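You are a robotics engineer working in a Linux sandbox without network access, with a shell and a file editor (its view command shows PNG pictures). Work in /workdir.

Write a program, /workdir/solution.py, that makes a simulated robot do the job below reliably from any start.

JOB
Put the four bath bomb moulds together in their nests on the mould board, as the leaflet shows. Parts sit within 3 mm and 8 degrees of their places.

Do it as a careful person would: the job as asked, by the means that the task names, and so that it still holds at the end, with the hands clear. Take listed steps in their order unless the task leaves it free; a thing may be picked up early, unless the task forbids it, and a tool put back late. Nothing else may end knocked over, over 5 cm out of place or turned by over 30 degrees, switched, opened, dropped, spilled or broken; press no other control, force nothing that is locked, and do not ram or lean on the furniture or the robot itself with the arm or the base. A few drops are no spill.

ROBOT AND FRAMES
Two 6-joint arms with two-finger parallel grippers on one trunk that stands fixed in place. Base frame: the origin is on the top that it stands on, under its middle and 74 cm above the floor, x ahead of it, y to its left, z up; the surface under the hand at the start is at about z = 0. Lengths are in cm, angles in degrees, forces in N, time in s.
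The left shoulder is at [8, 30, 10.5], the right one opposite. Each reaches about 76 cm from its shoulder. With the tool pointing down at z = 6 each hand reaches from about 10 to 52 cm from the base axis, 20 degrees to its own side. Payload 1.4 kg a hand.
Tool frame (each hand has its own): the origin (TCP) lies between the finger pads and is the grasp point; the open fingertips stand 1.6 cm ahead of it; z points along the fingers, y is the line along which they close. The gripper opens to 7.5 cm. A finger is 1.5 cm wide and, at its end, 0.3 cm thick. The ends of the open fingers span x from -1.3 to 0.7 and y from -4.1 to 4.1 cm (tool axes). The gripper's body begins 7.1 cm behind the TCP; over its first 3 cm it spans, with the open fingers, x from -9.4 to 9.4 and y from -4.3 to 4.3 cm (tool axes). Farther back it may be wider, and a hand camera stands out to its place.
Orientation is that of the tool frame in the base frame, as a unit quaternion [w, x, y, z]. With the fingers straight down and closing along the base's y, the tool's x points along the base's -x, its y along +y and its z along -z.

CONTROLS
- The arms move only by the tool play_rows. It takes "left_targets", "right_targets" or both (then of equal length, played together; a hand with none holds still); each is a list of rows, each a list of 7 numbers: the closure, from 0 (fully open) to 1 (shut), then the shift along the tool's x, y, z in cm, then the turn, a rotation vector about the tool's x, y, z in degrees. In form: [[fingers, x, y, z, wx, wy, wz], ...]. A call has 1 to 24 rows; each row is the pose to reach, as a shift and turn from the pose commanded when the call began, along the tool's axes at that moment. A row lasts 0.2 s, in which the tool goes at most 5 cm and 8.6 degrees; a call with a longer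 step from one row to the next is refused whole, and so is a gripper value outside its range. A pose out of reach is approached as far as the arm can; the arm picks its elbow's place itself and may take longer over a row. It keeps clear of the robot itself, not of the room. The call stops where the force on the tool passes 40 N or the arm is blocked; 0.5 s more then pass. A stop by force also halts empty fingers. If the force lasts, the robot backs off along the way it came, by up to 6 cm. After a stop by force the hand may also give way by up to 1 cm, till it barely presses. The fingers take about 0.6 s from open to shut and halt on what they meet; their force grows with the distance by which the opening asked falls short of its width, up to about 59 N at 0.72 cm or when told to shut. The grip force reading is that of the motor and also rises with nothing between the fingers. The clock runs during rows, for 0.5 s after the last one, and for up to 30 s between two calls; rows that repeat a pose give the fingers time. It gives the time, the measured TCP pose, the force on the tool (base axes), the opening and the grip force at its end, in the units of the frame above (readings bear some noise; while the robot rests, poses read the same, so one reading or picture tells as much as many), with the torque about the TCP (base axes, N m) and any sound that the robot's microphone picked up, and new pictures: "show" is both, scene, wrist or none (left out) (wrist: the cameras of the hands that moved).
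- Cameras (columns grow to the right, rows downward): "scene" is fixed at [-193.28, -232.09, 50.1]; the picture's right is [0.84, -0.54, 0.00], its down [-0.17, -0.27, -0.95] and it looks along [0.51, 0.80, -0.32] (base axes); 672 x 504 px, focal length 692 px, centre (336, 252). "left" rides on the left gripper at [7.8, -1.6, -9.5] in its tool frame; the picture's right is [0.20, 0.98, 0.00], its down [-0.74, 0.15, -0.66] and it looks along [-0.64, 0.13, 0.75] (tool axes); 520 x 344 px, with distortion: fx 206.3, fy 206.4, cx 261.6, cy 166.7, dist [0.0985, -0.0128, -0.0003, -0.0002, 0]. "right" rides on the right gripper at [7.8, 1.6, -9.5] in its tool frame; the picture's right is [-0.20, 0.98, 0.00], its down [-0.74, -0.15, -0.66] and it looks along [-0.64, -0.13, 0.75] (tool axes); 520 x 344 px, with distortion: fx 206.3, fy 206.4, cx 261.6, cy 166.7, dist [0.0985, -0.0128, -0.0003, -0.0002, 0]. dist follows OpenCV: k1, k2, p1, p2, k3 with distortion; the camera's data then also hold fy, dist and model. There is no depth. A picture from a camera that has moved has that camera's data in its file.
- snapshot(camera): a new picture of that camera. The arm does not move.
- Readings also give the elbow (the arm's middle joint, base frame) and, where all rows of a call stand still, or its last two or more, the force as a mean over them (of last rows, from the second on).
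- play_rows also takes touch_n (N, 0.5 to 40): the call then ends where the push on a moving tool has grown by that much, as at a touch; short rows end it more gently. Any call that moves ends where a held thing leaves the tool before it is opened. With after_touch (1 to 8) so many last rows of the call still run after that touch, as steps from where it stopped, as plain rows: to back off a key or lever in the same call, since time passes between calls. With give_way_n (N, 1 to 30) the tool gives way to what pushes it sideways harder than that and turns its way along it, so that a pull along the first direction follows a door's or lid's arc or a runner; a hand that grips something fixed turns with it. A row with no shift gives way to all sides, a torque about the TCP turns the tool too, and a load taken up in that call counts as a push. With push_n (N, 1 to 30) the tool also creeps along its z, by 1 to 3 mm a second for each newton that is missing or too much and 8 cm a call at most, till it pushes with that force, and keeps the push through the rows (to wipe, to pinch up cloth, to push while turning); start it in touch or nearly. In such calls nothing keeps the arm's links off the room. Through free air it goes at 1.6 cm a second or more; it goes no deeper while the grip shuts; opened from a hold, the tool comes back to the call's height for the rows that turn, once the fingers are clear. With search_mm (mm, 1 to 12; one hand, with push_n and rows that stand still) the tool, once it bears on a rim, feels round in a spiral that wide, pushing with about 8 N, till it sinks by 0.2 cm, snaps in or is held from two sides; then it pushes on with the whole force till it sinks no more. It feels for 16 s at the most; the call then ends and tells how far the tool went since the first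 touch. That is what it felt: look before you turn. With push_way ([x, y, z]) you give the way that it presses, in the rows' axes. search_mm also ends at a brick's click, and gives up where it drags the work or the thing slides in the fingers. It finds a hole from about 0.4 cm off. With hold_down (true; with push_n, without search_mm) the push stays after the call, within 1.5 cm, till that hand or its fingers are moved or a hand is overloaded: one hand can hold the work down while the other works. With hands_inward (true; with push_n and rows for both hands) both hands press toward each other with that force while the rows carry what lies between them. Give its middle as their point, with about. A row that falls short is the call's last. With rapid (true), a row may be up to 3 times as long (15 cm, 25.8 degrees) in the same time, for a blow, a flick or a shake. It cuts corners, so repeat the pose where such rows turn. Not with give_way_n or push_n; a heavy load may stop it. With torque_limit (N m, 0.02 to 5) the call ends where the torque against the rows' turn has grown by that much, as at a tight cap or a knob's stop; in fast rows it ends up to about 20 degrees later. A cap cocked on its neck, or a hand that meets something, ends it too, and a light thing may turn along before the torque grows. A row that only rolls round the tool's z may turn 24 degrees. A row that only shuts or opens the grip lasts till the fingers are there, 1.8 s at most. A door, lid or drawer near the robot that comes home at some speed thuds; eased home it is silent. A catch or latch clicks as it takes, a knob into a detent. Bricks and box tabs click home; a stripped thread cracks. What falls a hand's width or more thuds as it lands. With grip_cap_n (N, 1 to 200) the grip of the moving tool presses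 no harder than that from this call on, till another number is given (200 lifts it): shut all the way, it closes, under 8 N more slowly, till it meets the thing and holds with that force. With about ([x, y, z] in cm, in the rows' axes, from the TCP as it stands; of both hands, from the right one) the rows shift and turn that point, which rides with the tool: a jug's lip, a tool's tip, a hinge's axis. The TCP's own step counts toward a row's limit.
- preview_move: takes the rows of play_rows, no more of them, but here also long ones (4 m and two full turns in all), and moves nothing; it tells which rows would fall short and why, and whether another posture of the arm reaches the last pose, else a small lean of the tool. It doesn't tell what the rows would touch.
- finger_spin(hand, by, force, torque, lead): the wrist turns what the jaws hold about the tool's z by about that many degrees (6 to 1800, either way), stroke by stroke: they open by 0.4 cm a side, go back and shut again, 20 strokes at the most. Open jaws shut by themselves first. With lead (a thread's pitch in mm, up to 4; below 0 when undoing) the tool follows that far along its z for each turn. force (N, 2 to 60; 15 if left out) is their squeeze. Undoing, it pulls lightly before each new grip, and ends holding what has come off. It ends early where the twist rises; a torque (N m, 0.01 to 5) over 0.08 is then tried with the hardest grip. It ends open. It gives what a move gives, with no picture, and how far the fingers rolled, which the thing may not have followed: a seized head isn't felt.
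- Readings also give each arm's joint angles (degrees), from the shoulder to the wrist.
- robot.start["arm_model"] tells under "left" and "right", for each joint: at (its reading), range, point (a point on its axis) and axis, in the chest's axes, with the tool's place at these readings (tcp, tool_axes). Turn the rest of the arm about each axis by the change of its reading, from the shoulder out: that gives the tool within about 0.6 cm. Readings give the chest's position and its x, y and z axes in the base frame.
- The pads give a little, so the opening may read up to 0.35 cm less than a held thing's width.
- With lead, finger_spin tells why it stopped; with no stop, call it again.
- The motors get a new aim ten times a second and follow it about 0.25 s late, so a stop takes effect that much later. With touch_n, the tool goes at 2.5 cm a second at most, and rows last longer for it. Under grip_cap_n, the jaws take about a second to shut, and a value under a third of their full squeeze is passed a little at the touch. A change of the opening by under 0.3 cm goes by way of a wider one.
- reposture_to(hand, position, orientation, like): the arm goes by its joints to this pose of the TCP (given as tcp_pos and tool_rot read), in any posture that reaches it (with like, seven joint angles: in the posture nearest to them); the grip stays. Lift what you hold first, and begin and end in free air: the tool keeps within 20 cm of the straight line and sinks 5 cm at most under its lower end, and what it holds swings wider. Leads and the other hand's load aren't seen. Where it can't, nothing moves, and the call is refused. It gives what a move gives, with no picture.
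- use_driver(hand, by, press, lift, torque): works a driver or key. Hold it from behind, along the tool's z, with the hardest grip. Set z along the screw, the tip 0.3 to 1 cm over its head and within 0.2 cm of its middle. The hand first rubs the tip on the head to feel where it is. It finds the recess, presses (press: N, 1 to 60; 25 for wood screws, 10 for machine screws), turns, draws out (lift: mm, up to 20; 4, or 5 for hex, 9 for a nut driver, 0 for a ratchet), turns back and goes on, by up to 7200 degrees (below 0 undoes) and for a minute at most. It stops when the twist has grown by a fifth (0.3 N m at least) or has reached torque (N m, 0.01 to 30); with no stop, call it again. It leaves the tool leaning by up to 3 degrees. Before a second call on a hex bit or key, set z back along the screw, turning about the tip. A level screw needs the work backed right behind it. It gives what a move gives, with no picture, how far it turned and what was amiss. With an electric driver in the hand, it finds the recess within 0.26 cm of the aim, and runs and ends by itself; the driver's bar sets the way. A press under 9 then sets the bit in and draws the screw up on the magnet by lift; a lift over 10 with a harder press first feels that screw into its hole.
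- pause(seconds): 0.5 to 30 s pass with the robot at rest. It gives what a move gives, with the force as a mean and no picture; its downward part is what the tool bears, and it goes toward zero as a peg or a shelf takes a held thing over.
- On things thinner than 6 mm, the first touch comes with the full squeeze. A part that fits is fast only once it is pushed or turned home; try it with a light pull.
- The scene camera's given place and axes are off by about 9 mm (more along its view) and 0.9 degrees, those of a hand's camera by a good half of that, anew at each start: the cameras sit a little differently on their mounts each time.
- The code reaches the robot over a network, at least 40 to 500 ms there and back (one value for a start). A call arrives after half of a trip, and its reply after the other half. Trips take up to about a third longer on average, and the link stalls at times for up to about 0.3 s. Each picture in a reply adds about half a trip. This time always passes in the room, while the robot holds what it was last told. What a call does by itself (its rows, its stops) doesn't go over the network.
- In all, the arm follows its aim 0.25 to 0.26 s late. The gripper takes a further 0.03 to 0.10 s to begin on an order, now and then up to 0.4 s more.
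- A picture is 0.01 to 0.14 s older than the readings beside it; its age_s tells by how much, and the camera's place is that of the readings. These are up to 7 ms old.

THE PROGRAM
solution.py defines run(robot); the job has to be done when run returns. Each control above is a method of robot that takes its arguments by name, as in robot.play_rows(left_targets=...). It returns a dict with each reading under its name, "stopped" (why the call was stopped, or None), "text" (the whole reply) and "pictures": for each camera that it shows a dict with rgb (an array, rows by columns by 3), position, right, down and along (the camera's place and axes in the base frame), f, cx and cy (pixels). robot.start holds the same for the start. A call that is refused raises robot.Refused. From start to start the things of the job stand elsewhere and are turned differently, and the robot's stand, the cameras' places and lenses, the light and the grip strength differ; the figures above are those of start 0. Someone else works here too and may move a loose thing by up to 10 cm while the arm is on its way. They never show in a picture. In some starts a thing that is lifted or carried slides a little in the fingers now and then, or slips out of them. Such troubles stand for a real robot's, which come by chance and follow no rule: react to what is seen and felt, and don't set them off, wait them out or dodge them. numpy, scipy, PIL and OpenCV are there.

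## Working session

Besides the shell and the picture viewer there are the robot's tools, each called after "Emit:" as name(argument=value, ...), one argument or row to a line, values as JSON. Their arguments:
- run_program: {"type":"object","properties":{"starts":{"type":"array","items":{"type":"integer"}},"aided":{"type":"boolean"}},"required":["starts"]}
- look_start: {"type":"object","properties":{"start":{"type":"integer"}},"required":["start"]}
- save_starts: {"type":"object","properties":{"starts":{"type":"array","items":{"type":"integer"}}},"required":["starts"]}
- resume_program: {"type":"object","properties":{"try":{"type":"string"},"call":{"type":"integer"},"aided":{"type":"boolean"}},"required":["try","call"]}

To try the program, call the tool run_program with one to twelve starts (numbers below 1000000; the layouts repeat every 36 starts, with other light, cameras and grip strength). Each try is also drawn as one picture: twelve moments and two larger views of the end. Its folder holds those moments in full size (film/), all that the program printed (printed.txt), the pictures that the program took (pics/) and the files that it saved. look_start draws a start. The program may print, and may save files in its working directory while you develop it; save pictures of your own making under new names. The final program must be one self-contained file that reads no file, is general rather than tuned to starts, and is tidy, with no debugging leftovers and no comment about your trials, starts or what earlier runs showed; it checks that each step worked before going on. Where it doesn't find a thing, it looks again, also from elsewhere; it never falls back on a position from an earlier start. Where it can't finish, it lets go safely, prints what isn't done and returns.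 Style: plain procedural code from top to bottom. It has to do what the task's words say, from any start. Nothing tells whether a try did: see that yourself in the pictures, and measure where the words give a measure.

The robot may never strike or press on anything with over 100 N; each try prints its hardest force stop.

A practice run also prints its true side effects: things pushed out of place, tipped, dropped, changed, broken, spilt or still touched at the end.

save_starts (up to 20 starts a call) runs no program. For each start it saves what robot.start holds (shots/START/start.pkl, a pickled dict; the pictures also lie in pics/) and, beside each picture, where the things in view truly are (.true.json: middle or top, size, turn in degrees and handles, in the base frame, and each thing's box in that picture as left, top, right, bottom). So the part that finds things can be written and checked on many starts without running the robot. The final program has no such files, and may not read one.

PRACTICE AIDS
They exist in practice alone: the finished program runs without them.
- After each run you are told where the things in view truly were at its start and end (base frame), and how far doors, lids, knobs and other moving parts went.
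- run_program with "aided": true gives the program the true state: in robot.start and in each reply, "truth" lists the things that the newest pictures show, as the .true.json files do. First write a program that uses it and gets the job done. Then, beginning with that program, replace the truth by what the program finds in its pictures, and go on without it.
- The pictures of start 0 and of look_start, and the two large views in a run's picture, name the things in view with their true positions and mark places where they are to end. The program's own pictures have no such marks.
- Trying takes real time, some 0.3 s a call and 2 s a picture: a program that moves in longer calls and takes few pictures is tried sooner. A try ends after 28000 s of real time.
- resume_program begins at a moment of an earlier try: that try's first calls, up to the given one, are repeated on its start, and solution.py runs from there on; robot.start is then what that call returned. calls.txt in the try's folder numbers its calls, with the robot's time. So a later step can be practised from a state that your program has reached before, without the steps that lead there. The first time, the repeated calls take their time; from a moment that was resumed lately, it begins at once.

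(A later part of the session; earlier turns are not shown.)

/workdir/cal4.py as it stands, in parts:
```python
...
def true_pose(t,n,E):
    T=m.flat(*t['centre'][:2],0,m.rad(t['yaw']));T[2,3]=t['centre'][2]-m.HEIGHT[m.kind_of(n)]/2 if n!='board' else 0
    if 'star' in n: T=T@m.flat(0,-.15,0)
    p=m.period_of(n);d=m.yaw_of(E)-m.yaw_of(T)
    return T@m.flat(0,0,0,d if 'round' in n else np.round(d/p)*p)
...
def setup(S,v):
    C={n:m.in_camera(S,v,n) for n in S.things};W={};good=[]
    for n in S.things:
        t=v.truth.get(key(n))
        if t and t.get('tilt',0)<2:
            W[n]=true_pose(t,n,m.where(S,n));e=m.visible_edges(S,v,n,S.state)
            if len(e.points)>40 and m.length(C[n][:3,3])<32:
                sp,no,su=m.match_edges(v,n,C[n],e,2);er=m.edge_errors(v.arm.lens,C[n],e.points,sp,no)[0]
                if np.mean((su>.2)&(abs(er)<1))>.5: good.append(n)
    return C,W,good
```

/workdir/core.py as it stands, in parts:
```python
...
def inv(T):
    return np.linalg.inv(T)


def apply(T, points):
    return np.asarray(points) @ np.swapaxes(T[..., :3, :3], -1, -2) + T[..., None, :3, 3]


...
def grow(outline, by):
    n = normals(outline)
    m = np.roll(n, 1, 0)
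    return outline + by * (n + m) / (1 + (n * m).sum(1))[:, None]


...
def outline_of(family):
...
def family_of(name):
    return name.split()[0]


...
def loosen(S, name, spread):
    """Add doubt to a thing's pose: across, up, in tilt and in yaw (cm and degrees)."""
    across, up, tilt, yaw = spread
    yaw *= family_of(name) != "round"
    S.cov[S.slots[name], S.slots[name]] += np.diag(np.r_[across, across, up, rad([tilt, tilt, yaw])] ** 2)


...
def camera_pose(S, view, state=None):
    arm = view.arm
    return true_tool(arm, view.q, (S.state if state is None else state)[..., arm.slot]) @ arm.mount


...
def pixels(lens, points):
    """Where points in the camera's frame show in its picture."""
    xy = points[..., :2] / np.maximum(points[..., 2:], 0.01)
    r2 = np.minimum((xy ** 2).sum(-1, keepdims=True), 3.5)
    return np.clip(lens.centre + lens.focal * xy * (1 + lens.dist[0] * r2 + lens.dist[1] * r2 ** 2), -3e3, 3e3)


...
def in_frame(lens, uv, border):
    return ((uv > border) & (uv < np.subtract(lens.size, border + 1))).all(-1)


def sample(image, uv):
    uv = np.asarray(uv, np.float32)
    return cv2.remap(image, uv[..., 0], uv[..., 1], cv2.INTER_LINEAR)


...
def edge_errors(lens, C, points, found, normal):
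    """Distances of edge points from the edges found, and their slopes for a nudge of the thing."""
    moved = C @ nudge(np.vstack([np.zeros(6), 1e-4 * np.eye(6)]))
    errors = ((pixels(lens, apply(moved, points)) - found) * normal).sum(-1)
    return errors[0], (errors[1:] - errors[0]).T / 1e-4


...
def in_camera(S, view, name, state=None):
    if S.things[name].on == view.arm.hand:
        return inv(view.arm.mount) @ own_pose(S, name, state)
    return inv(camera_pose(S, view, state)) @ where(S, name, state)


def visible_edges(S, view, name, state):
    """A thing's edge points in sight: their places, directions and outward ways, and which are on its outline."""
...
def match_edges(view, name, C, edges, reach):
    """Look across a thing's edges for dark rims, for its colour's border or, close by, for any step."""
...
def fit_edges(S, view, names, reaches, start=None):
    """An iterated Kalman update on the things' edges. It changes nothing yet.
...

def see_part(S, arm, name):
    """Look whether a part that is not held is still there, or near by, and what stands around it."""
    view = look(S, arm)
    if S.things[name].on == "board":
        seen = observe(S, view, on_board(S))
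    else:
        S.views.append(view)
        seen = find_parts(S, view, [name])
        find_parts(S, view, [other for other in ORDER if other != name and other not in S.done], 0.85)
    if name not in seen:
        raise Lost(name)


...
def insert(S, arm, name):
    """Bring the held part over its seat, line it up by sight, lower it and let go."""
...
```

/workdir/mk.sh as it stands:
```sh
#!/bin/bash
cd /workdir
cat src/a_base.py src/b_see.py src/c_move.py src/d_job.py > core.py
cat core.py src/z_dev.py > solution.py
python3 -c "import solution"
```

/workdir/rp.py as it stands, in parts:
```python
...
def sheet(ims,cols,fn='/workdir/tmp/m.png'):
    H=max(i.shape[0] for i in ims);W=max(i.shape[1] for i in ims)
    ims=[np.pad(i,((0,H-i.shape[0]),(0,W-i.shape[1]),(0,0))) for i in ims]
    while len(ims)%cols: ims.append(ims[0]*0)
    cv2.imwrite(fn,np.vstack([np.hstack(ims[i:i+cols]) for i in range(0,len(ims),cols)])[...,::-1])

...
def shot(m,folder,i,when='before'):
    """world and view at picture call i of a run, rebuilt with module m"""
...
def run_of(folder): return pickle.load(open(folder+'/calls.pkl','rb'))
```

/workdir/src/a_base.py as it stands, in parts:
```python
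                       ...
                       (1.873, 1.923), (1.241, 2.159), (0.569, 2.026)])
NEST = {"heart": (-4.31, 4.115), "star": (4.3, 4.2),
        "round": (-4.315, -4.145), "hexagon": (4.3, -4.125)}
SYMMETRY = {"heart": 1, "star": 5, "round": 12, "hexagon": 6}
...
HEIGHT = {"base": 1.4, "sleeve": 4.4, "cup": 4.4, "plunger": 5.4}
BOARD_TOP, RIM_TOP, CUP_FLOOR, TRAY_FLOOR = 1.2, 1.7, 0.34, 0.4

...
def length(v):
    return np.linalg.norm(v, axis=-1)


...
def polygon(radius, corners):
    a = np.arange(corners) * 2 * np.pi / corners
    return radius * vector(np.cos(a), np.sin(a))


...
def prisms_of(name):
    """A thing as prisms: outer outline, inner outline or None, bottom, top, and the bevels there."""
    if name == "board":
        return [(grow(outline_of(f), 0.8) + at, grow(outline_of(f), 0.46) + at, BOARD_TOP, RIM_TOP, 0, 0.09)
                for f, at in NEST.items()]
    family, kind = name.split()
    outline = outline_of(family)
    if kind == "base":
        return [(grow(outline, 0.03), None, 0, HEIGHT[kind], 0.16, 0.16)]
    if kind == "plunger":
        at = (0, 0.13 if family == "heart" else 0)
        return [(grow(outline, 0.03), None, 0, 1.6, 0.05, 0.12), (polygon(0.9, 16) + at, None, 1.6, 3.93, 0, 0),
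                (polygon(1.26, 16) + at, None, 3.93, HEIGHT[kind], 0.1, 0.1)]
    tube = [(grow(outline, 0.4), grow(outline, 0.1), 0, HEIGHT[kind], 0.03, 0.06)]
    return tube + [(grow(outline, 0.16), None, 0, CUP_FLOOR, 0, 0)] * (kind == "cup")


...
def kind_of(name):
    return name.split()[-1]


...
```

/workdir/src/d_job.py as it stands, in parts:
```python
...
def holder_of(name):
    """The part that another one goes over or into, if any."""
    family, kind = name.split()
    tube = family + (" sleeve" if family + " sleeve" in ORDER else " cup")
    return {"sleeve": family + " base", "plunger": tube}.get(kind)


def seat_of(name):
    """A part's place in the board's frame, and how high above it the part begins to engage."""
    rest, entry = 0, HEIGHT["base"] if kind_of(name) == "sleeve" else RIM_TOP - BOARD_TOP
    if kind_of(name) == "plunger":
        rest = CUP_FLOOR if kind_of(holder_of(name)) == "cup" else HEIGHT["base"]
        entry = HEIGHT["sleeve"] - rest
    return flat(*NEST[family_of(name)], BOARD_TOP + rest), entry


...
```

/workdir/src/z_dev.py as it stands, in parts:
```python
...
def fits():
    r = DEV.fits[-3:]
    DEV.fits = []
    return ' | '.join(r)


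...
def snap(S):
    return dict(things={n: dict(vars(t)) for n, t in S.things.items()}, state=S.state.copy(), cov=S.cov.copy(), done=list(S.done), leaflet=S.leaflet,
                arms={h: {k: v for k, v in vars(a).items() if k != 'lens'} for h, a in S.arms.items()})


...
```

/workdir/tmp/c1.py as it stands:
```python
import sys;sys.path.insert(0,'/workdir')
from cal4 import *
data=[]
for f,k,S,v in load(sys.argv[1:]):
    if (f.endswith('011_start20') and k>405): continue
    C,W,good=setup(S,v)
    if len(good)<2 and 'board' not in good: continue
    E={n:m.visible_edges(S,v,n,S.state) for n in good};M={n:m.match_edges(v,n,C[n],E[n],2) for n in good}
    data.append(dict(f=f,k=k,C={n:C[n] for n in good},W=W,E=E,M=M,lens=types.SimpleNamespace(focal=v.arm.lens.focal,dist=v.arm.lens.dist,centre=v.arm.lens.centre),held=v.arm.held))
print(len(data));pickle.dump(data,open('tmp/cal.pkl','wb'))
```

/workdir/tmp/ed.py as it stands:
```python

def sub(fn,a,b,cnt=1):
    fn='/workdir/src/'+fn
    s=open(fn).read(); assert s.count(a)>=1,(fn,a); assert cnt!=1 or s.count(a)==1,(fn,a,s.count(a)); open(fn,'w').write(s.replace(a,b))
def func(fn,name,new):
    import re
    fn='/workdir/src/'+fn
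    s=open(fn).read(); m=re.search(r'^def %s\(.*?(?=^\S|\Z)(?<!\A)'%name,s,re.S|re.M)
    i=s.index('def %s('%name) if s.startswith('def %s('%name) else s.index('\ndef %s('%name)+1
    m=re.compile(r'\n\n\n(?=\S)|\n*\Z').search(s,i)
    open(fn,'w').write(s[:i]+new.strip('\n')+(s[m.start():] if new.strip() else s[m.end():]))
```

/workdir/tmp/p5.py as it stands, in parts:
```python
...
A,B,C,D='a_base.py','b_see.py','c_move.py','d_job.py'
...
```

```bash
cd /workdir; grep -v "find_board\|find_parts \[\]" runs/012_start20/log.txt | awk -F'[][]' '$2>40' | cut -c1-190 | sed 's/  */ /g' | head -130
```

```text
[48] leaflet True (array([ 42.43, -18.66]), np.float64(0.0))
[48] find_parts ['heab', 'stap'] 
[48] find_parts ['heap', 'heab', 'rouc', 'stap'] 
[48] find_parts ['hexp', 'rouc', 'stap'] 
[48] find_parts ['heas', 'hexc', 'stab'] 
[48] find_parts ['hexc', 'stab'] 
[48] find_parts ['heab', 'hexc', 'hexp', 'roup'] 
[48] find_parts ['heab', 'hexp', 'stas'] 
[48] find_parts ['heab', 'rouc', 'stas', 'stap'] 
[48] find_parts ['heap', 'heas', 'hexc'] 
[48] find_parts ['heas', 'heap'] 
[48] find_parts ['heab', 'rouc'] 
[48] find_parts ['heap', 'heab'] 
[48] find_parts ['heab'] 
[48] find_parts ['heab'] 
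[48] leaflet True (array([ 42.18, -18.66]), np.float64(0.7))
[51] PLAN star base right cost 0.36 slack 0 polar [-50.53 43.54 2.71 -25.62 20.99] rest None
[52] find_parts [('stab', array([ 33.52, -63.44, 0.53]), 'err [-0.45 -0.18 0.53 0.44]')] s2 stab 87/0.92 | s4 stab 87/0.91
[54] observe err [-0.46 -0.19 0.5 0.42] s1 stab 86/0.90
[59] load star base w 4.54 s0 stab 70/0.89 | s0 stab 70/0.87
[61] observe err [-0.02 -0.07 0.07 -0.6 ] rel [ 0.28 0.08 4.47 0.26 -0.6 ] s3 board 208/0.96 stab 70/0.86
[62] carry h 1.86 miss [-0.07 0.11 0.16] F [-0.6, 0.1, 0.3] 
[63] observe err [-0.01 -0.12 0.08 0.22] rel [-0.11 -0.07 1.88 0.21 0.22] s1 board 214/0.92 stab 70/0.86
[64] carry h 0.88 miss [-0.01 0.02 0.08] F [0.5, 0.1, 0.3] 
[65] observe err [-0. -0.13 0.09 0.32] rel [-0.1 -0.08 0.89 0.3 0.32] s4 board 207/0.91 stab 70/0.89
[66] carry h 0.76 miss [-0.04 0.05 -0.04] F [-0.2, -1.1, 0.3] 
[67] observe err [-0.02 -0.13 0.08 0.06] rel [-0.12 -0.08 0.78 0.17 0.06] s8 board 207/0.89 stab 70/0.84
[69] carry h 0.85 miss [0.04 0.03 0.05] F [0.4, 0.4, 0.0] 
[70] observe err [-0.05 -0.11 0.13 0.07] rel [-0.05 0.04 0.83 0.13 0.07] s1 board 206/0.89 stab 70/0.90
[71] carry h 0.08 miss [ 0.06 -0.01 0.13] F [-1.8, 1.0, 2.8] push
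[72] observe err [-0. -0.19 0.1 0.09] rel [-0. 0.06 0.1 0.08 0.09] s0 board 202/0.90 stab 70/0.89
[76] observe err [ 0. -0.21 0.11 -0.03] rel [ 0. 0.04 0.11 0.58 -0.03] s2 board 198/0.91 stab 79/0.78
[76] SEATED star base rel [ 0. 0.04 0.11 0.58 -0.03]
[78] PLAN heart base right cost 0.56 slack 0 polar [49.69 37.96 2.73 40.17 21. ] rest None
[79] find_parts [('heab', array([30. , -0.35, 0.43]), 'err [-0.7 0.25 0.03 -0.97]')] s5 heab 72/0.74 | s6 heab 72/0.72
[81] observe err [-0.7 0.25 0.03 -0.84] s2 heab 72/0.72
[86] load heart base w 4.08 s0 heab 52/0.90 | s1 heab 52/0.85
[88] observe err [ 0.06 -0.14 0.13 -0.8 ] rel [-0.33 -0.06 4.63 0.16 1.2 ] s4 board 173/0.92 stab 67/0.85 heab 52/0.88
[89] carry h 1.76 miss [-0.02 0. 0.06] F [-1.6, -1.1, -0.1] 
[90] observe err [ 0.07 -0.2 0.09 -0.25] rel [ 0.18 -0.02 1.69 0.27 -0.25] s2 board 162/0.93 stab 79/0.70 heab 52/0.90
[93] carry h 0.80 miss [-0.03 -0. 0. ] F [-0.2, -0.2, -0.1] 
[94] observe err [ 0.05 -0.27 0.08 -0.32] rel [ 0.16 0.02 0.78 0.23 -0.32] s14 board 155/0.89 stab 72/0.82 heab 52/0.85
[95] carry h 0.79 miss [-0.02 -0.02 -0.01] F [0.3, -0.3, -0.2] 
[96] observe err [ 0. -0.21 0.09 0.1 ] rel [ 0.01 -0.02 0.79 0.37 0.1 ] s1 board 156/0.88 stab 72/0.82 heab 52/0.88
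[97] carry h 0.07 miss [-0.03 -0.1 0.12] F [-0.8, -0.3, 2.9] push
[98] observe err [ 0.02 -0.23 0.08 -0.1 ] rel [ 0.03 -0.04 0.08 0.17 -0.1 ] s2 board 153/0.92 stab 71/0.79 heab 52/0.79
[102] observe err [ 0.06 -0.11 -0. -0.81] rel [-0.01 0.12 -0. 0.14 0.19] s16 board 153/0.86 heab 59/0.81 stab 78/0.86
[102] SEATED heart base rel [ 0.04 -0.05 0.13 0.25 0.27]
[104] PLAN star sleeve right cost 0.27 slack 0 polar [72.57 51.75 3.86 8.95 20.95] rest None
[105] find_parts [('stas', array([21.53, 19.83, 0.09]), 'err [-1.1 0.4 0.09 0.34]')] s1 stas 125/0.83 | s9 stas 125/0.83
[105] find_parts ['stap'] 
[107] observe err [-1.12 0.28 0.12 0.23] s2 stas 121/0.88
[112] load star sleeve w 5.43 s0 stas 105/0.90 | s0 stas 105/0.90
[114] observe err [-0.04 -0.15 0. -0.71] rel [-0.19 0.1 5.2 0.33 0.29] s9 board 174/0.89 heab 61/0.70 stab 73/0.70 stas 105/0.67
[115] carry h 2.59 miss [-0.16 -0.19 -0.01] F [-0.1, 0.5, -0.8] 
[116] observe err [-0.02 -0.08 -0.05 -0.64] rel [ 0.13 -0.02 2.55 0.47 0.36] s3 board 182/0.93 heab 40/0.65 stab 37/0.76 stas 105/0.77
[118] carry h 1.63 miss [-0.03 -0.03 -0.07] F [0.0, 0.7, -1.2] 
[119] observe ['stab'] err [-0.06 -0.08 0.01 0.13] rel [0.09 0.08 1.61 0.13 0.13] s3 board 179/0.93 heab 34/0.62 stab 14/0.64 stas 105/0.78 | s3 board 179/0.92 heab 34/0.62 stas 105/0.78
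[121] carry h 1.69 miss [ 0.02 -0.06 -0.01] F [-0.1, -0.3, -0.7] 
[122] observe ['stab'] err [-0.02 -0.11 -0.01 0.18] rel [0.02 0.15 1.69 0.03 0.18] s1 board 179/0.95 heab 34/0.71 stab 15/0.67 stas 106/0.75 | s1 board 179/0.95 heab 34/0.71 stas 106/0.75
[123] carry h 0.87 miss [0.07 0.07 0.02] F [0.5, -0.5, 0.0] push
[124] carry h 0.82 miss [0.02 0.04 0.02] F [1.1, 0.6, 0.0] 
[125] observe ['stab'] err [-0.01 -0.13 0.02 0.05] rel [0.04 0.03 0.82 0.25 0.05] s3 board 172/0.92 heab 30/0.60 stab 0/0.00 stas 106/0.79 | s3 board 172/0.92 heab 30/0.60 stas 106/0.79
[126] carry h -0.03 miss [ 0.02 -0.03 0.02] F [-0.2, 0.4, -0.7] push
[127] observe ['stab'] err [-0.01 -0.06 0.01 0.01] rel [ 0.04 -0.01 0.01 0.05 0.01] s1 board 172/0.92 heab 27/0.59 stab 0/0.00 stas 106/0.77 | s1 board 172/0.92 heab 27/0.59 stas 106/
[131] observe ['stab'] err [ 0.03 -0.17 -0.07 -0.03] rel [ 0.08 -0.02 -0.07 1.48 -0.03] s2 board 187/0.89 heab 48/0.67 stab 0/0.00 stas 92/0.85 | s2 board 187/0.89 heab 48/0.67 stas 92/0.
[131] SEATED star sleeve rel [ 0.08 -0.02 -0.07 1.48 -0.03]
[134] PLAN heart sleeve right cost 0.41 slack 0 polar [-62.29 23.26 4. -36.81 20.99] rest None
[135] find_parts [('heas', array([ 17.22, -51.48, 0.08]), 'err [-0.58 -0.38 0.08 1.29]')] s1 heas 103/0.83 | s0 heas 114/0.50 | s5 heas 103/0.81
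[137] observe err [-0.56 -0.36 0.11 1.35] s1 heas 103/0.78
[143] load heart sleeve w 4.84 s0 heas 79/0.77 | s1 heas 79/0.75
[146] observe ['stab'] err [-0. 0.05 0.05 -0.07] rel [ 0.24 -0.03 5.55 0.67 -0.07] s7 board 77/0.69 heab 56/0.77 stab 0/0.00 stas 81/0.80 heas 80/0.75 | s7 board 77/0.69 heab 56/0.77
[147] carry h 2.49 miss [-0.16 -0.09 -0.11] F [-0.2, -0.4, -0.6] 
[148] observe ['stab'] err [-0.03 -0.05 -0.06 0.56] rel [ 0.01 -0.14 2.44 0.66 0.56] s4 board 97/0.86 heab 27/0.74 stab 0/0.00 stas 96/0.74 heas 81/0.83 | s4 board 97/0.86 heab 27/0.74
[151] carry h 1.75 miss [-0.06 -0.01 0.05] F [-1.1, -0.5, 0.3] 
[152] observe ['heab', 'stab'] err [-0.05 -0.01 -0.06 -0.52] rel [-0.11 -0.1 1.74 0.24 0.48] s7 board 98/0.85 heab 9/0.56 stab 0/0.00 stas 94/0.73 heas 81/0.67 | s7 board 98/0.86 stas 
[155] carry h 1.65 miss [ 0.01 -0.05 -0.05] F [-2.3, -1.2, -0.5] 
[156] observe ['heab', 'stab'] err [-0.03 -0.06 -0.03 -0.46] rel [0. 0.05 1.67 0.25 0.54] s2 board 99/0.86 heab 0/0.00 stab 0/0.00 stas 94/0.79 heas 81/0.75 | s2 board 99/0.86 stas 94/0.
[157] carry h 0.85 miss [ 0.01 0.02 -0. ] F [-0.1, 0.7, 0.6] push
[158] carry h 0.75 miss [ 0.02 -0.02 -0.05] F [1.1, -0.4, -0.3] 
[159] observe ['heab', 'stab'] err [ 0.05 -0.03 -0. -0.99] rel [ 0.08 -0.02 0.7 0.18 0.01] s5 board 101/0.89 heab 0/0.00 stab 0/0.00 stas 90/0.77 heas 81/0.89 | s5 board 101/0.89 sta
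[160] carry h -0.02 miss [-0.05 0.02 0.03] F [0.3, 0.1, 1.9] push
[161] observe ['heab', 'stab'] err [ 0.01 -0.09 0.01 -1.09] rel [ 0.05 0.02 0.01 0.16 -0.09] s8 board 109/0.88 heab 0/0.00 stab 0/0.00 stas 83/0.87 heas 81/0.86 | s8 board 109/0.88 sta
[165] observe ['heab', 'stab'] err [-0.04 -0.16 -0.01 -0.33] rel [ 0.01 -0.01 -0.01 0.11 -0.33] s4 board 80/0.88 heab 0/0.00 heas 80/0.80 stab 0/0.00 stas 98/0.82 | s4 board 80/0.88 heas 
[165] SEATED heart sleeve rel [ 0.09 -0.08 -0.02 1.53 0.29]
[167] PLAN hexagon cup right cost 0.10 slack 0 polar [-31.63 26.48 4.24 -28.02 13.87] rest None
[168] find_parts [('hexc', array([ 28.67, -44.11, 0.36]), 'err [-0.43 -0.11 -0.04 0.27]')] s3 hexc 108/0.98 | s3 hexc 108/0.99
[170] observe err [-0.43 -0.1 -0.03 0.27] s1 hexc 108/0.99
[175] load hexagon cup w 4.99 s0 hexc 90/0.86 | s0 hexc 90/0.86
[177] observe ['heab', 'heas', 'stab', 'stas'] err [ 0.02 -0.16 0.07 -0.3 ] rel [ 0.29 0.04 4.57 0.56 -0.3 ] s2 board 169/1.00 heab 0/0.00 heas 15/0.80 stab 0/0.00 stas 0/0.00 hexc 90/
[178] carry h 1.63 miss [-0.06 0.22 -0.07] F [-0.1, -0.2, -1.7] 
[179] observe ['heab', 'stab'] err [-0.05 -0.19 0.07 -0.5 ] rel [-0.18 -0.09 1.57 0.19 0.5 ] s6 board 108/1.00 heab 0/0.00 heas 38/0.61 stab 0/0.00 stas 26/0.73 hexc 90/0.92 | s6 board
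[182] carry h 0.81 miss [0.03 0. 0.01] F [-1.4, 0.0, -1.4] 
[183] observe ['heab', 'stab'] err [-0.05 -0.2 -0.02 -0.86] rel [-0.08 -0. 0.78 0.11 0.14] s7 board 106/0.99 heab 0/0.00 heas 39/0.62 stab 0/0.00 stas 30/0.70 hexc 90/0.90 | s7 board
[184] carry h 0.01 miss [-0.01 0.02 0.06] F [0.0, -0.7, -0.4] push
[185] observe ['heab', 'stab'] err [-0.02 -0.12 0. -0.99] rel [-0.05 -0.02 0. 0.13 0.01] s5 board 104/1.00 heab 0/0.00 heas 25/0.88 stab 0/0.00 stas 30/0.83 hexc 90/0.79 | s5 board
[189] observe ['heab', 'stab'] err [-0.04 -0.16 -0.01 -0.3 ] rel [ 0.01 -0. -0.01 0.18 -0.3 ] s2 board 162/1.00 heab 0/0.00 heas 48/0.67 hexc 84/0.86 stab 0/0.00 stas 54/0.78 | s2 board
[189] SEATED hexagon cup rel [-0. -0.08 -0.01 0.59 0.24]
[191] PLAN round cup right cost 0.29 slack 0 polar [74.22 28.04 3.95 0.78 14.03] rest None
[192] find_parts [('rouc', array([13.68, -2.71, 0.06]), 'err [-0.92 0.09 0.06 0. ]')] s0 rouc 100/0.80 | s6 rouc 100/0.81
[194] observe err [-0.91 0.09 0.07 0. ] s2 rouc 100/0.86
[199] load round cup w 5.35 s0 rouc 85/0.79 | s0 rouc 92/0.75
[201] observe ['heab', 'heas', 'stab'] err [-0.03 -0.07 0.01 0. ] rel [ 0.05 -0. 4.41 0.79 0.3 ] s9 board 117/0.96 heab 0/0.00 heas 21/0.67 hexc 57/0.89 stab 0/0.00 stas 112/0.89 r
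[202] carry h 1.79 miss [-0.09 0. 0.09] F [-0.5, -0.6, -0.3] 
[203] observe ['heab', 'heas', 'stab'] err [-0.03 -0.18 0.08 0. ] rel [ 0.06 -0.1 1.78 0.55 0.45] s4 board 97/0.93 heab 0/0.00 heas 14/0.64 hexc 66/0.89 stab 0/0.00 stas 108/0.81 ro
[206] carry h 0.81 miss [-0.04 0.02 0.01] F [-0.1, -0.6, -1.1] 
[207] observe ['heab', 'heas', 'stab'] err [-0.01 -0.18 0. 0. ] rel [ 0.07 -0.01 0.8 0.12 0.36] s8 board 90/0.94 heab 0/0.00 heas 13/0.38 hexc 62/0.94 stab 0/0.00 stas 106/0.81 ro
[208] carry h 0.01 miss [-0.05 -0.02 0.06] F [-0.4, -0.6, 1.5] push
[209] observe ['heab', 'heas', 'stab'] err [ 0.03 -0.11 0.02 0. ] rel [ 0.02 -0.04 0.02 0.42 0.36] s3 board 85/0.94 heab 0/0.00 heas 9/0.11 hexc 59/0.97 stab 0/0.00 stas 105/0.82 rou
[213] observe ['heab', 'stab'] err [-0.01 -0.13 -0.01 -0.13] rel [ 0.04 0.02 -0.01 0.35 -0.13] s6 board 111/0.95 heab 0/0.00 rouc 76/0.70 heas 44/0.48 hexc 71/0.77 stab 0/0.00 stas 112/0
[213] SEATED round cup rel [ 0.07 -0.03 0. 0.95 0.37]
[215] PLAN hexagon plunger right cost 1.92 slack 0 polar [ 43.95 56.73 5.96 -41.58 35.03] rest None
[216] find_parts [('hexp', array([47.57, 9.41, -0.02]), 'err [-0.73 0.31 -0.02 -0.95]')] s3 hexp 154/0.70 | s5 hexp 154/0.68
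[219] observe err [-0.75 0.3 -0.01 -0.62] s5 hexp 153/0.56
[224] load hexagon plunger w 2.34 s3 hexp 120/0.16 | s5 hexp 127/0.17 | s2 hexp 133/0.61
[226] observe ['heab', 'stab', 'stas', 'hexp'] err [0.02 0.02 0.11 0.77] rel [0.09 0.12 8.07 0.26 0.77] s5 board 50/0.98 heab 0/0.00 rouc 48/0.69 heas 69/0.58 hexc 70/0.73 stab 0/0.00 stas
[226] TROUBLE Trouble('the hexagon plunger does not show in the fingers') 7 ['put_in_place', 'advance', 'insert', 'hover', 'see_work', 'see_load']
[229] observe ['heab', 'heas', 'stab', 'stas', 'hexp'] err [0.04 0.06 0.1 1.47] rel [-0.08 0.06 8.06 0.31 0.47] s1 board 45/0.98 heab 0/0.00 rouc 49/0.73 heas 65/0.58 hexc 76/0.87 sta
[229] TROUBLE Trouble('the hexagon plunger does not show in the fingers') 7 ['put_in_place', 'advance', 'insert', 'hover', 'see_work', 'see_load']
[232] observe ['heab', 'stab', 'stas'] err [ 0.1 -0. 0.05 0.93] rel [ 0.07 -0.1 7.91 0.85 -0.07] s0 board 47/1.00 heab 0/0.00 rouc 52/0.73 heas 67/0.57 hexc 78/0.82 stab 0/0.00 sta
[233] carry h 5.32 miss [ 0. -0.02 0.06] F [1.5, 0.6, 0.8] 
[234] observe ['heab', 'stab', 'stas', 'hexp'] err [ 0.01 -0.05 0.07 0.3 ] rel [-0.02 -0.15 5.33 0.14 0.3 ] s8 board 51/0.88 heab 0/0.00 rouc 70/0.73 heas 70/0.73 hexc 60/0.92 stab 0/
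[234] TROUBLE Trouble('the hexagon plunger does not show in the fingers') 6 ['put_in_place', 'advance', 'insert', 'see_work', 'see_load']
[237] load hexagon plunger w 2.34 s6 hexp 129/0.13 | s6 hexp 126/0.25 | s2 hexp 131/0.64
[238] carry h -0.24 miss [0.1 0.14 0.03] F [0.5, -1.2, 0.7] 
[240] carry h -0.83 miss [0.37 0.47 0.63] F [-0.3, 0.1, 2.6] push
[245] PLAN hexagon plunger right cost 0.01 slack 0 polar [50.13 39.02 6.68 -5.05 15.07] rest None
[246] find_parts [('hexp', array([31.39, 0.26, 0.62]), 'err [-0.71 0.16 0.22 -0.78]')] s1 hexp 144/0.77 | s2 hexp 145/0.79
[248] observe err [-0.72 0.18 0.21 -0.68] s1 hexp 146/0.74
[253] load hexagon plunger w 2.34 s0 hexp 118/0.84 | s0 hexp 119/0.84
```

View /workdir/runs/012_start20/film.png

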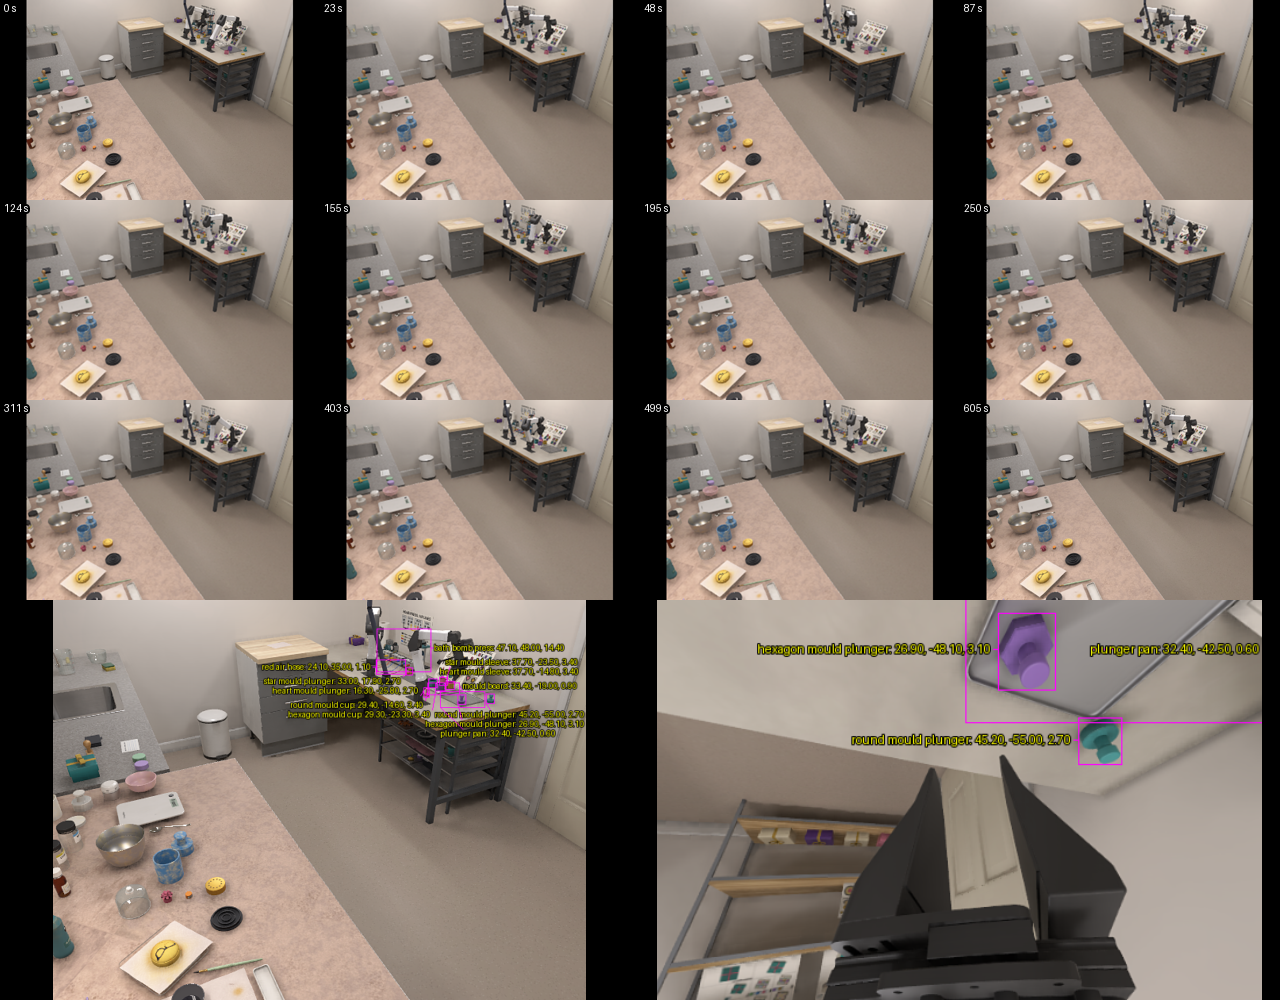

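```bash
cd /workdir; export OMP_NUM_THREADS=1; grep -v "find_board\|find_parts \[\]" runs/012_start20/log.txt | awk -F'[][]' '$2>253 && $2<285' | sed 's/observe \[[^]]*\]/obs/; s/ s[0-9]* board.*hexp/ hexp/' | cut -c1-150 | sed 's/  */ /g'; rm -f tmp/m.png; python3 - <<'E'
import core as m,rp,numpy as np,cv2,ov
f='runs/012_start20';D=rp.run_of(f);print([k for k in D['shots'] if k>210])
ims=[];n='hexagon plunger'
for k in (219,224,234,253,261,[k for k in D['shots'] if k>261][0]):
    k=min(D['shots'],key=lambda x:abs(x-k))
    S,v=rp.shot(m,f,k,'after');im=ov.ov(m,S,v,[n],4)
    c=m.pixels(v.arm.lens,m.apply(m.in_camera(S,v,n),[(0,0,2.2)]))[0]*4;c=np.array(im.shape[1::-1])-c
    ims.append(cv2.getRectSubPix(im,(460,520),tuple(map(float,c.round()))))
rp.sheet(ims,3)
E
```

```text
[255] obs err [ 0.1 -0.18 0.12 0.16] rel [-0.13 0.32 8.08 0.35 0.16] hexp 121/0.65
[256] carry h 5.41 miss [-0.05 -0.05 0.15] F [0.8, 0.3, 0.4] 
[257] obs err [ 0.02 -0.18 0.09 -0.25] rel [ 0.09 -0.08 5.35 0.44 0.75] hexp 119/0.67
[260] carry h 4.36 miss [ 0.01 0. -0. ] F [-0.1, -1.1, -0.3] 
[261] obs err [ 0.05 -0.16 0.12 -0.66] rel [ 0.02 -0.06 4.38 0.32 0.34] hexp 120/0.68
[262] carry h 3.56 miss [-0.01 0.02 0.05] F [0.2, -0.6, 0.3] push
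[263] carry h 2.39 miss [ 0.04 0.05 -0. ] F [0.4, -1.3, -0.1] push
[264] carry h 1.16 miss [ 0.02 -0.02 -0.06] F [0.9, 0.0, -0.5] push
[265] carry h 1.05 miss [ 0.1 -0.03 1. ] F [-1.7, -1.5, 8.7] push
[266] obs err [ 0.04 -0.12 -0.01 -0.35] rel [-0.09 0.07 1.05 0.76 0.65] hexp 53/0.72
[266] TROUBLE Trouble('the hexagon plunger does not go down') 3 ['put_in_place', 'advance', 'insert']
[270] obs err [-0. -0.1 0.07 -0.59] rel [-0.03 -0. 8.03 0.32 0.41] hexp 120/0.63
[271] carry h 5.32 miss [-0.07 0. 0.06] F [0.2, 0.4, 0.1] 
[272] obs err [ 0.01 -0.19 0.06 -0.6 ] rel [-0.02 -0.09 5.32 0.2 0.4 ] hexp 121/0.68
[273] carry h 4.34 miss [ 0.05 0.02 -0.02] F [0.0, -0.1, 0.1] 
[274] obs err [ 0.05 -0.12 0.08 0.44] rel [ 0.02 -0.02 4.34 0.11 0.44] hexp 122/0.70
[275] carry h 3.58 miss [0.06 0.01 0.07] F [0.4, -0.8, -0.7] push
[276] carry h 2.43 miss [0.04 0.04 0.04] F [0.1, 0.3, 0.2] push
[277] carry h 1.17 miss [ 0. -0.03 -0.05] F [1.1, 0.5, 0.1] push
[278] carry h 1.05 miss [ 0.05 -0.03 1. ] F [-1.1, -1.6, 8.0] push
[279] obs err [-0.02 -0.08 0.02 -0.46] rel [-0.05 0.02 1.08 0.48 0.54] hexp 53/0.72
[279] TROUBLE Trouble('the hexagon plunger does not go down') 3 ['put_in_place', 'advance', 'insert']
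[283] obs err [ 0.09 -0.2 0.16 -0.47] rel [-0.04 -0. 8.02 0.36 0.53] hexp 121/0.60
[284] carry h 5.41 miss [0.04 0.09 0.15] F [-0.3, 0.8, 0.4] 
[213, 216, 219, 224, 226, 229, 232, 234, 237, 246, 248, 253, 255, 257, 261, 266, 270, 272, 274, 279, 283, 285, 287, 292, 296, 305, 307, 312, 314, 316, 320, 325, 329, 331, 335, 340, 344, 346, 348, 353, 357]
```

View /workdir/tmp/m.png

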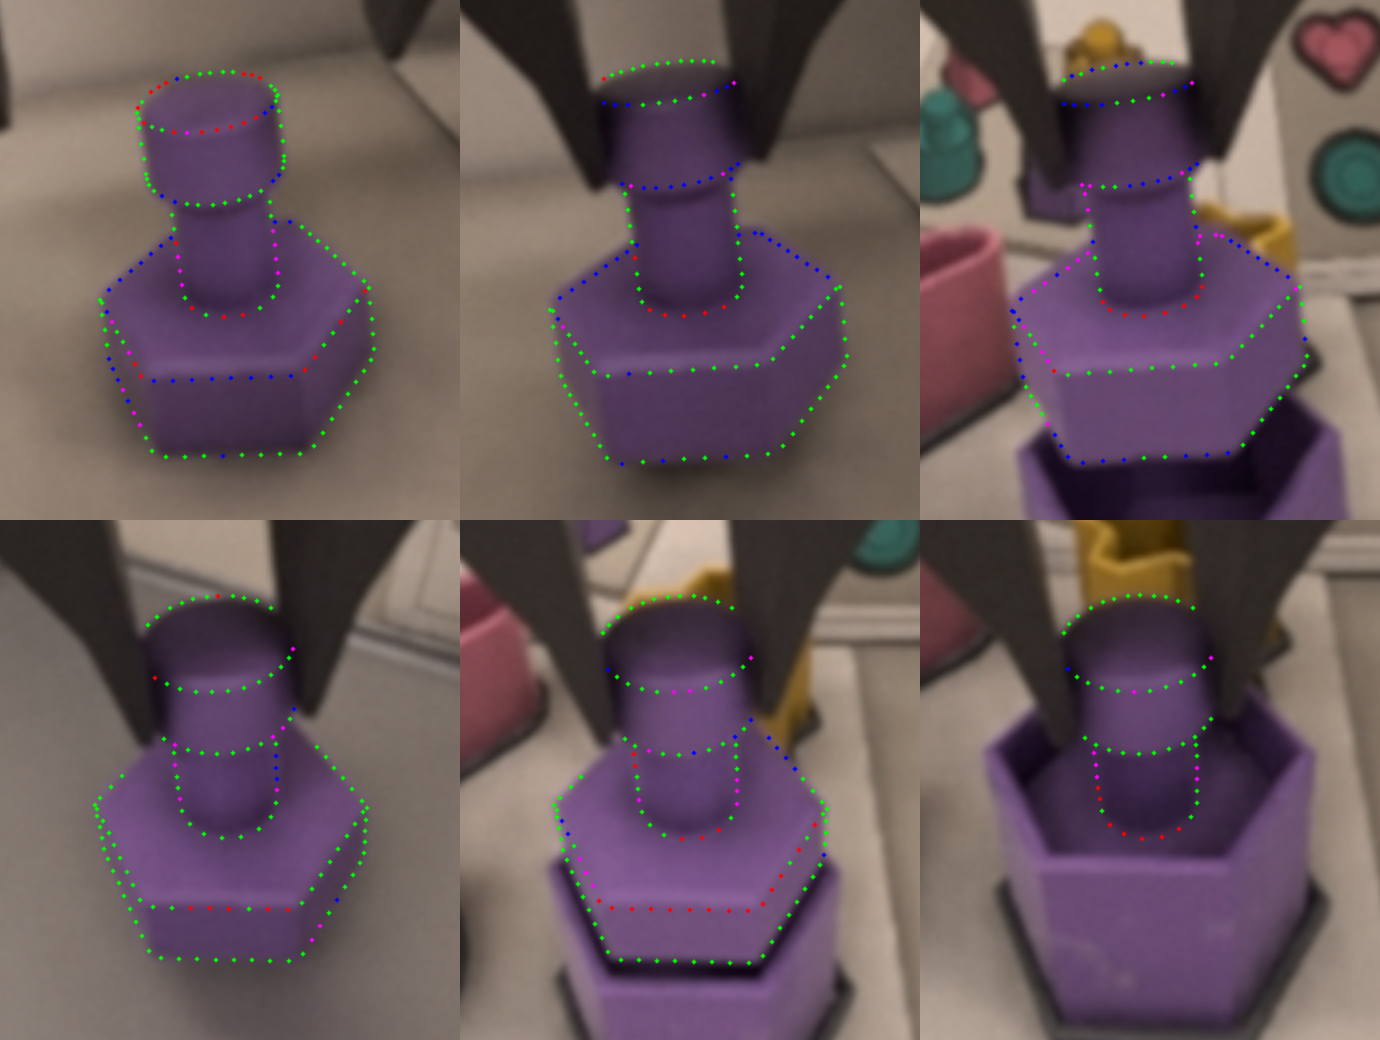

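```bash
cd /workdir; export OMP_NUM_THREADS=1; rm -f tmp/m.png; python3 - <<'E'
import core as m,rp,numpy as np,cv2,ov
f='runs/012_start20';D=rp.run_of(f)
ims=[]
for k,n in ((168,'hexagon cup'),(192,'round cup'),(255,'round cup')):
    S,v=rp.shot(m,f,k,'after');im=cv2.resize(np.uint8(255*(v.rgb/255.)**.6),None,fx=5,fy=5,interpolation=cv2.INTER_CUBIC)
    C=m.in_camera(S,v,n);o=m.grow(m.outline_of(m.family_of(n)),.15)
    for z,col in((.34,(0,255,0)),(1.4,(255,255,0))):
        for u in m.pixels(v.arm.lens,m.apply(C,np.c_[o,np.full(len(o),z)])): cv2.circle(im,tuple(int(x) for x in (u+.5)*5),2,col,-1)
    c=m.pixels(v.arm.lens,m.apply(C,[(0,0,2.2)]))[0]*5
    ims.append(cv2.getRectSubPix(im,(440,480),tuple(map(float,c.round())))[::-1,::-1])
best=max((k for k in D['shots'] if k<48),key=lambda k:0)
for k in D['shots']:
    if k<48:
        S,v=rp.shot(m,f,k,'after');L=rp.shot(m,f,52)[0].leaflet
        P=m.apply(L,[(u*.5,y,u*.866) for u in(3,13) for y in(-20,20)]);X=m.apply(m.inv(m.camera_pose(S,v)),P);uv=m.pixels(v.arm.lens,X)
        if (X[:,2]>1).all() and m.in_frame(v.arm.lens,uv,2).all(): print(k,np.ptp(uv,axis=0).round(),m.sample(v.free.astype(np.uint8),uv[None])[0])
rp.sheet(ims,3)
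E
ls tmp/*.png | head -30
```

```text
14 [128.  72.] [0 1 0 1]
16 [149.  88.] [1 1 0 1]
24 [243.  64.] [1 1 0 0]
46 [245.  70.] [1 0 1 0]
tmp/m.png
tmp/m1.png
tmp/m2.png
```

View /workdir/tmp/m.png

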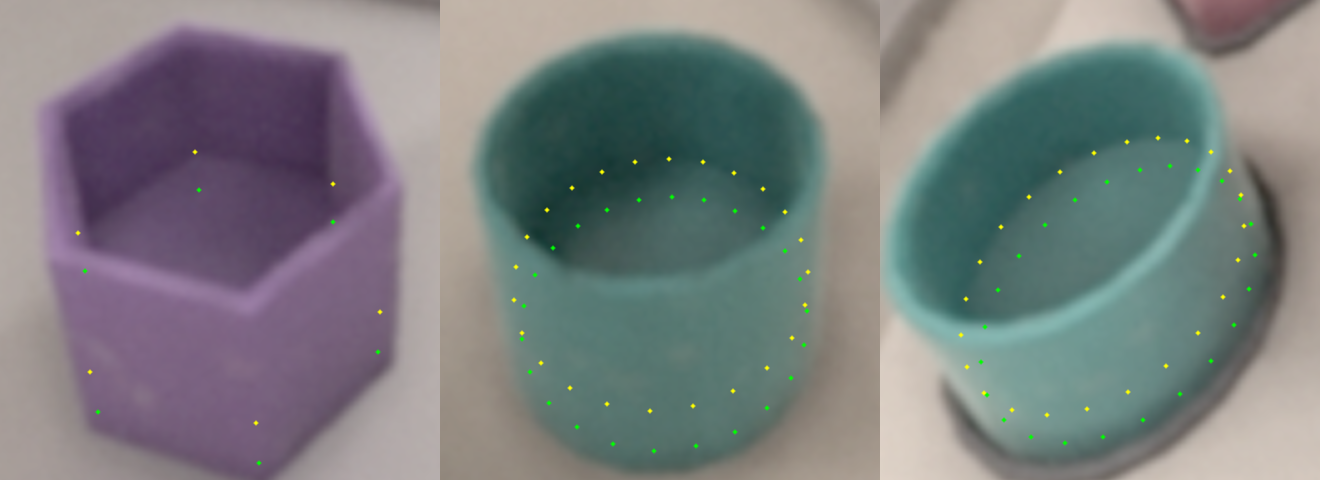

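```bash
cd /workdir/tmp; export OMP_NUM_THREADS=1 OPENBLAS_NUM_THREADS=1; cat > p4.py <<'E'
from ed import *
sub('a_base.py','BOARD_TOP, RIM_TOP, CUP_FLOOR, TRAY_FLOOR = 1.2, 1.7, 0.34, 0.4','BOARD_TOP, RIM_TOP, TRAY_FLOOR = 1.2, 1.7, 0.4')
sub('a_base.py','0, CUP_FLOOR, 0, 0)]','0, HEIGHT["base"], 0, 0)]')
sub('a_base.py','None, 0, 1.6, 0.05, 0.12), (polygon(0.9, 16) + at, None, 1.6, 3.93, 0, 0)','None, 0, 1.8, 0.05, 0.12), (polygon(0.9, 16) + at, None, 1.8, 3.93, 0, 0)')
sub('d_job.py','''        rest = CUP_FLOOR if kind_of(holder_of(name)) == "cup" else HEIGHT["base"]
        entry = HEIGHT["sleeve"] - rest
''','''        rest, entry = HEIGHT["base"], HEIGHT["sleeve"] - HEIGHT["base"]
''')
E
python3 p4.py; cd ..; ./mk.sh; sed -i "s/T=T@m.flat(0,-.15,0)/T=T@m.flat(0,-.08 if 'sleeve' in n else -.15,0)/; s/abs(er)<1))>.5/abs(er)<1.5))>.45/" cal4.py; python3 tmp/c1.py runs/012_start20 runs/011_start9; python3 tmp/c2.py
```

```text
96
base 0 high 0.06(0.03); base 0 outer 0.00(0.01); base 0 0 highbev 0.06(0.02); base 0 0 lowbev -0.04(0.03); board 0 high -0.02(0.02); board 0 inner 0.03(0.01); board 0 outer -0.02(0.01); board 0 0 highbev -0.04(0.02); board 0 0 lowbev -0.01(0.02); board 0 1 highbev 0.03(0.03); board 0 1 lowbev 0.00(0.02); nest 0 x -0.00(0.01); nest 0 y 0.10(0.02); nest 1 x 0.01(0.01); nest 1 y 0.09(0.02); nest 2 x 0.01(0.01); nest 2 y 0.10(0.01); nest 3 x 0.02(0.01); nest 3 y 0.10(0.01); plunger 0 high -0.00(0.04); plunger 0 outer -0.01(0.01); plunger 0 0 highbev 0.05(0.04); plunger 0 0 lowbev 0.02(0.03); plunger 1 low -0.00(0.04); plunger 1 outer 0.01(0.02); plunger 1 0 lowbev -0.02(0.04); plunger 2 high 0.03(0.03); plunger 2 low 0.02(0.03); plunger 2 outer 0.00(0.01); plunger 2 0 highbev 0.03(0.03); plunger 2 0 lowbev -0.06(0.03); px board -0.14(0.05); px part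 -0.05(0.05); tube 0 high -0.00(0.02); tube 0 inner -0.00(0.01); tube 0 outer -0.01(0.01); tube 0 0 highbev 0.05(0.02); tube 0 0 lowbev -0.02(0.02); tube 0 1 highbev -0.04(0.02); ~ heart base 0 0.00(0.01); ~ heart board 0 -0.01(0.01); ~ heart tube 0 -0.03(0.01); ~ hexagon board 0 0.00(0.01); ~ hexagon plunger 0 0.01(0.01); ~ hexagon plunger 1 0.01(0.02); ~ hexagon plunger 2 -0.01(0.01); ~ hexagon tube 0 0.02(0.01); ~ round board 0 0.00(0.01); ~ round plunger 2 -0.00(0.02); ~ round tube 0 0.00(0.01); ~ star base 0 -0.00(0.01); ~ star board 0 0.00(0.01); ~ star plunger 0 -0.00(0.01); ~ star plunger 1 -0.01(0.02); ~ star plunger 2 0.01(0.01); ~ star tube 0 0.01(0.01)
('base', 0, 0, 0, 'outl') 358 sure 0.94 med 0.03 good 0.85
('base', 0, 0, 1, 'crease') 563 sure 0.95 med -0.00 good 0.84
('base', 0, 0, 1, 'outl') 664 sure 1.00 med -0.10 good 0.88
('base', 0, 0, 2, 'outl') 341 sure 0.95 med 0.06 good 0.73
('board', 0, 0, 0, 'outl') 5585 sure 0.99 med -0.02 good 0.97
('board', 0, 0, 1, 'outl') 4251 sure 1.00 med -0.04 good 0.99
('board', 0, 0, 2, 'outl') 900 sure 0.96 med 0.10 good 0.90
('board', 0, 1, 0, 'outl') 2551 sure 0.98 med -0.05 good 0.97
('board', 0, 1, 1, 'outl') 749 sure 0.99 med -0.03 good 0.98
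('cup', 0, 0, 1, 'outl') 1456 sure 0.99 med 0.01 good 0.70
('cup', 0, 0, 2, 'outl') 1747 sure 0.95 med 0.02 good 0.71
('cup', 0, 1, 1, 'sil') 1561 sure 0.99 med -0.01 good 0.96
('plunger', 0, 0, 0, 'outl') 767 sure 0.95 med -0.03 good 0.85
('plunger', 0, 0, 1, 'crease') 777 sure 0.89 med 0.00 good 0.75
('plunger', 0, 0, 1, 'outl') 409 sure 0.98 med 0.03 good 0.86
('plunger', 0, 0, 2, 'outl') 410 sure 0.94 med 0.03 good 0.82
('plunger', 1, 0, 0, 'sil') 314 sure 0.82 med 0.01 good 0.78
('plunger', 1, 0, 2, 'sil') 275 sure 0.67 med -0.01 good 0.57
('plunger', 2, 0, 0, 'sil') 427 sure 0.79 med 0.03 good 0.71
('plunger', 2, 0, 1, 'crease') 497 sure 0.83 med 0.08 good 0.71
('plunger', 2, 0, 1, 'outl') 509 sure 0.99 med -0.02 good 0.96
('sleeve', 0, 0, 0, 'outl') 303 sure 0.82 med -0.08 good 0.69
('sleeve', 0, 0, 1, 'outl') 1378 sure 0.96 med 0.12 good 0.75
('sleeve', 0, 0, 2, 'outl') 1243 sure 0.93 med -0.05 good 0.71
('sleeve', 0, 0, 2, 'sil') 163 sure 1.00 med -0.20 good 0.77
('sleeve', 0, 1, 1, 'sil') 1224 sure 0.98 med -0.10 good 0.95
```

```bash
cd /workdir/tmp; export OMP_NUM_THREADS=1 OPENBLAS_NUM_THREADS=1; cat > p4.py <<'E'
from ed import *
sub('a_base.py','''NEST = {"heart": (-4.31, 4.115), "star": (4.3, 4.2),
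        "round": (-4.315, -4.145), "hexagon": (4.3, -4.125)}''','''NEST = {"heart": (-4.31, 4.225), "star": (4.31, 4.3), "round": (-4.31, -4.035), "hexagon": (4.32, -4.015)}''')
E
python3 p4.py; cd ..; ./mk.sh; cat > tmp/bias.py <<'E'
import sys;sys.path.insert(0,'/workdir')
import core as m,rp,numpy as np,collections
np.set_printoptions(precision=2,suppress=True,linewidth=200)
R=collections.defaultdict(list)
for f in sys.argv[1:]:
    D=rp.run_of(f)
    for k,sh in D['shots'].items():
        if sh['by'] not in('see_work','pick','see_part'): continue
        S,v=rp.shot(m,f,k,'after')
        for n in S.things:
            C=m.in_camera(S,v,n)
            if m.length(C[:3,3])>22 or C[2,3]<3 or (n!='board' and n!=v.arm.held): continue
            S2=rp.snap(S);m.loosen(S2,n,(.2,.2,1,2));fit=m.fit_edges(S2,v,[n],(5,3,3,2,2))
            if fit.fits[n][1]<.55: continue
            e=m.visible_edges(S2,v,n,fit.state);C=m.in_camera(S2,v,n,fit.state)
            sp,no,su=m.match_edges(v,n,C,e,2);er=m.edge_errors(v.arm.lens,C,e.points,sp,no)[0]
            g=v.image.mean(2);r=np.log((m.sample(g,(sp+2*no)[None])[0]+5)/(m.sample(g,(sp-2.5*no)[None])[0]+5))
            for a,b,c,o in zip(er,r,su,e.outline):
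                if c>.5: R[(m.kind_of(n),bool(o))].append((b,a))
for k,x in sorted(R.items()):
    r,e=np.array(x).T;B=[-3,-1,-.6,-.3,0,.3,.6,1,3]
    print(k,' '.join('[%.1f] %d %.2f/%.2f'%(a,s.sum(),np.median(e[s]),1.48*np.median(abs(e[s]-np.median(e[s])))) for a,b in zip(B,B[1:]) for s in[(r>=a)&(r<b)] if s.sum()>30))
E
python3 tmp/bias.py runs/012_start20 runs/011_start9
```

```text
('base', False) [-0.6] 39 0.44/0.74 [-0.3] 67 0.24/0.26 [0.0] 170 -0.03/0.22 [0.3] 38 -0.12/0.42
('base', True) [-1.0] 49 -0.31/0.52 [-0.6] 98 -0.13/0.28 [-0.3] 115 -0.11/0.37 [0.0] 164 0.01/0.37 [0.3] 238 -0.06/0.43 [0.6] 91 -0.12/0.29
('board', True) [0.3] 985 0.03/0.26 [0.6] 3941 0.11/0.28 [1.0] 1778 0.21/0.30
('cup', False) [-3.0] 63 -0.05/0.11 [-1.0] 69 0.02/0.28
('cup', True) [-1.0] 77 -0.62/0.32 [-0.6] 50 -0.22/0.54 [-0.3] 72 0.03/0.41 [0.0] 105 0.07/0.33 [0.3] 89 0.11/0.22 [0.6] 54 0.02/0.33 [1.0] 63 0.08/0.13
('plunger', False) [-0.6] 107 0.03/0.45 [-0.3] 453 -0.09/0.37 [0.0] 282 -0.27/0.51 [0.3] 101 -0.25/0.28
('plunger', True) [-3.0] 58 0.36/0.23 [-1.0] 223 0.06/0.37 [-0.6] 106 -0.04/0.42 [-0.3] 115 0.05/0.50 [0.0] 417 0.16/0.32 [0.3] 266 0.08/0.31 [0.6] 157 -0.04/0.28 [1.0] 118 0.02/0.16
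('sleeve', False) [-3.0] 142 -0.06/0.23 [-1.0] 80 0.05/0.23
('sleeve', True) [-1.0] 95 -0.46/0.57 [-0.6] 84 -0.16/0.41 [-0.3] 90 0.02/0.35 [0.0] 125 0.45/0.57 [0.3] 83 0.23/0.34 [0.6] 130 -0.02/0.39 [1.0] 93 -0.05/0.18
```

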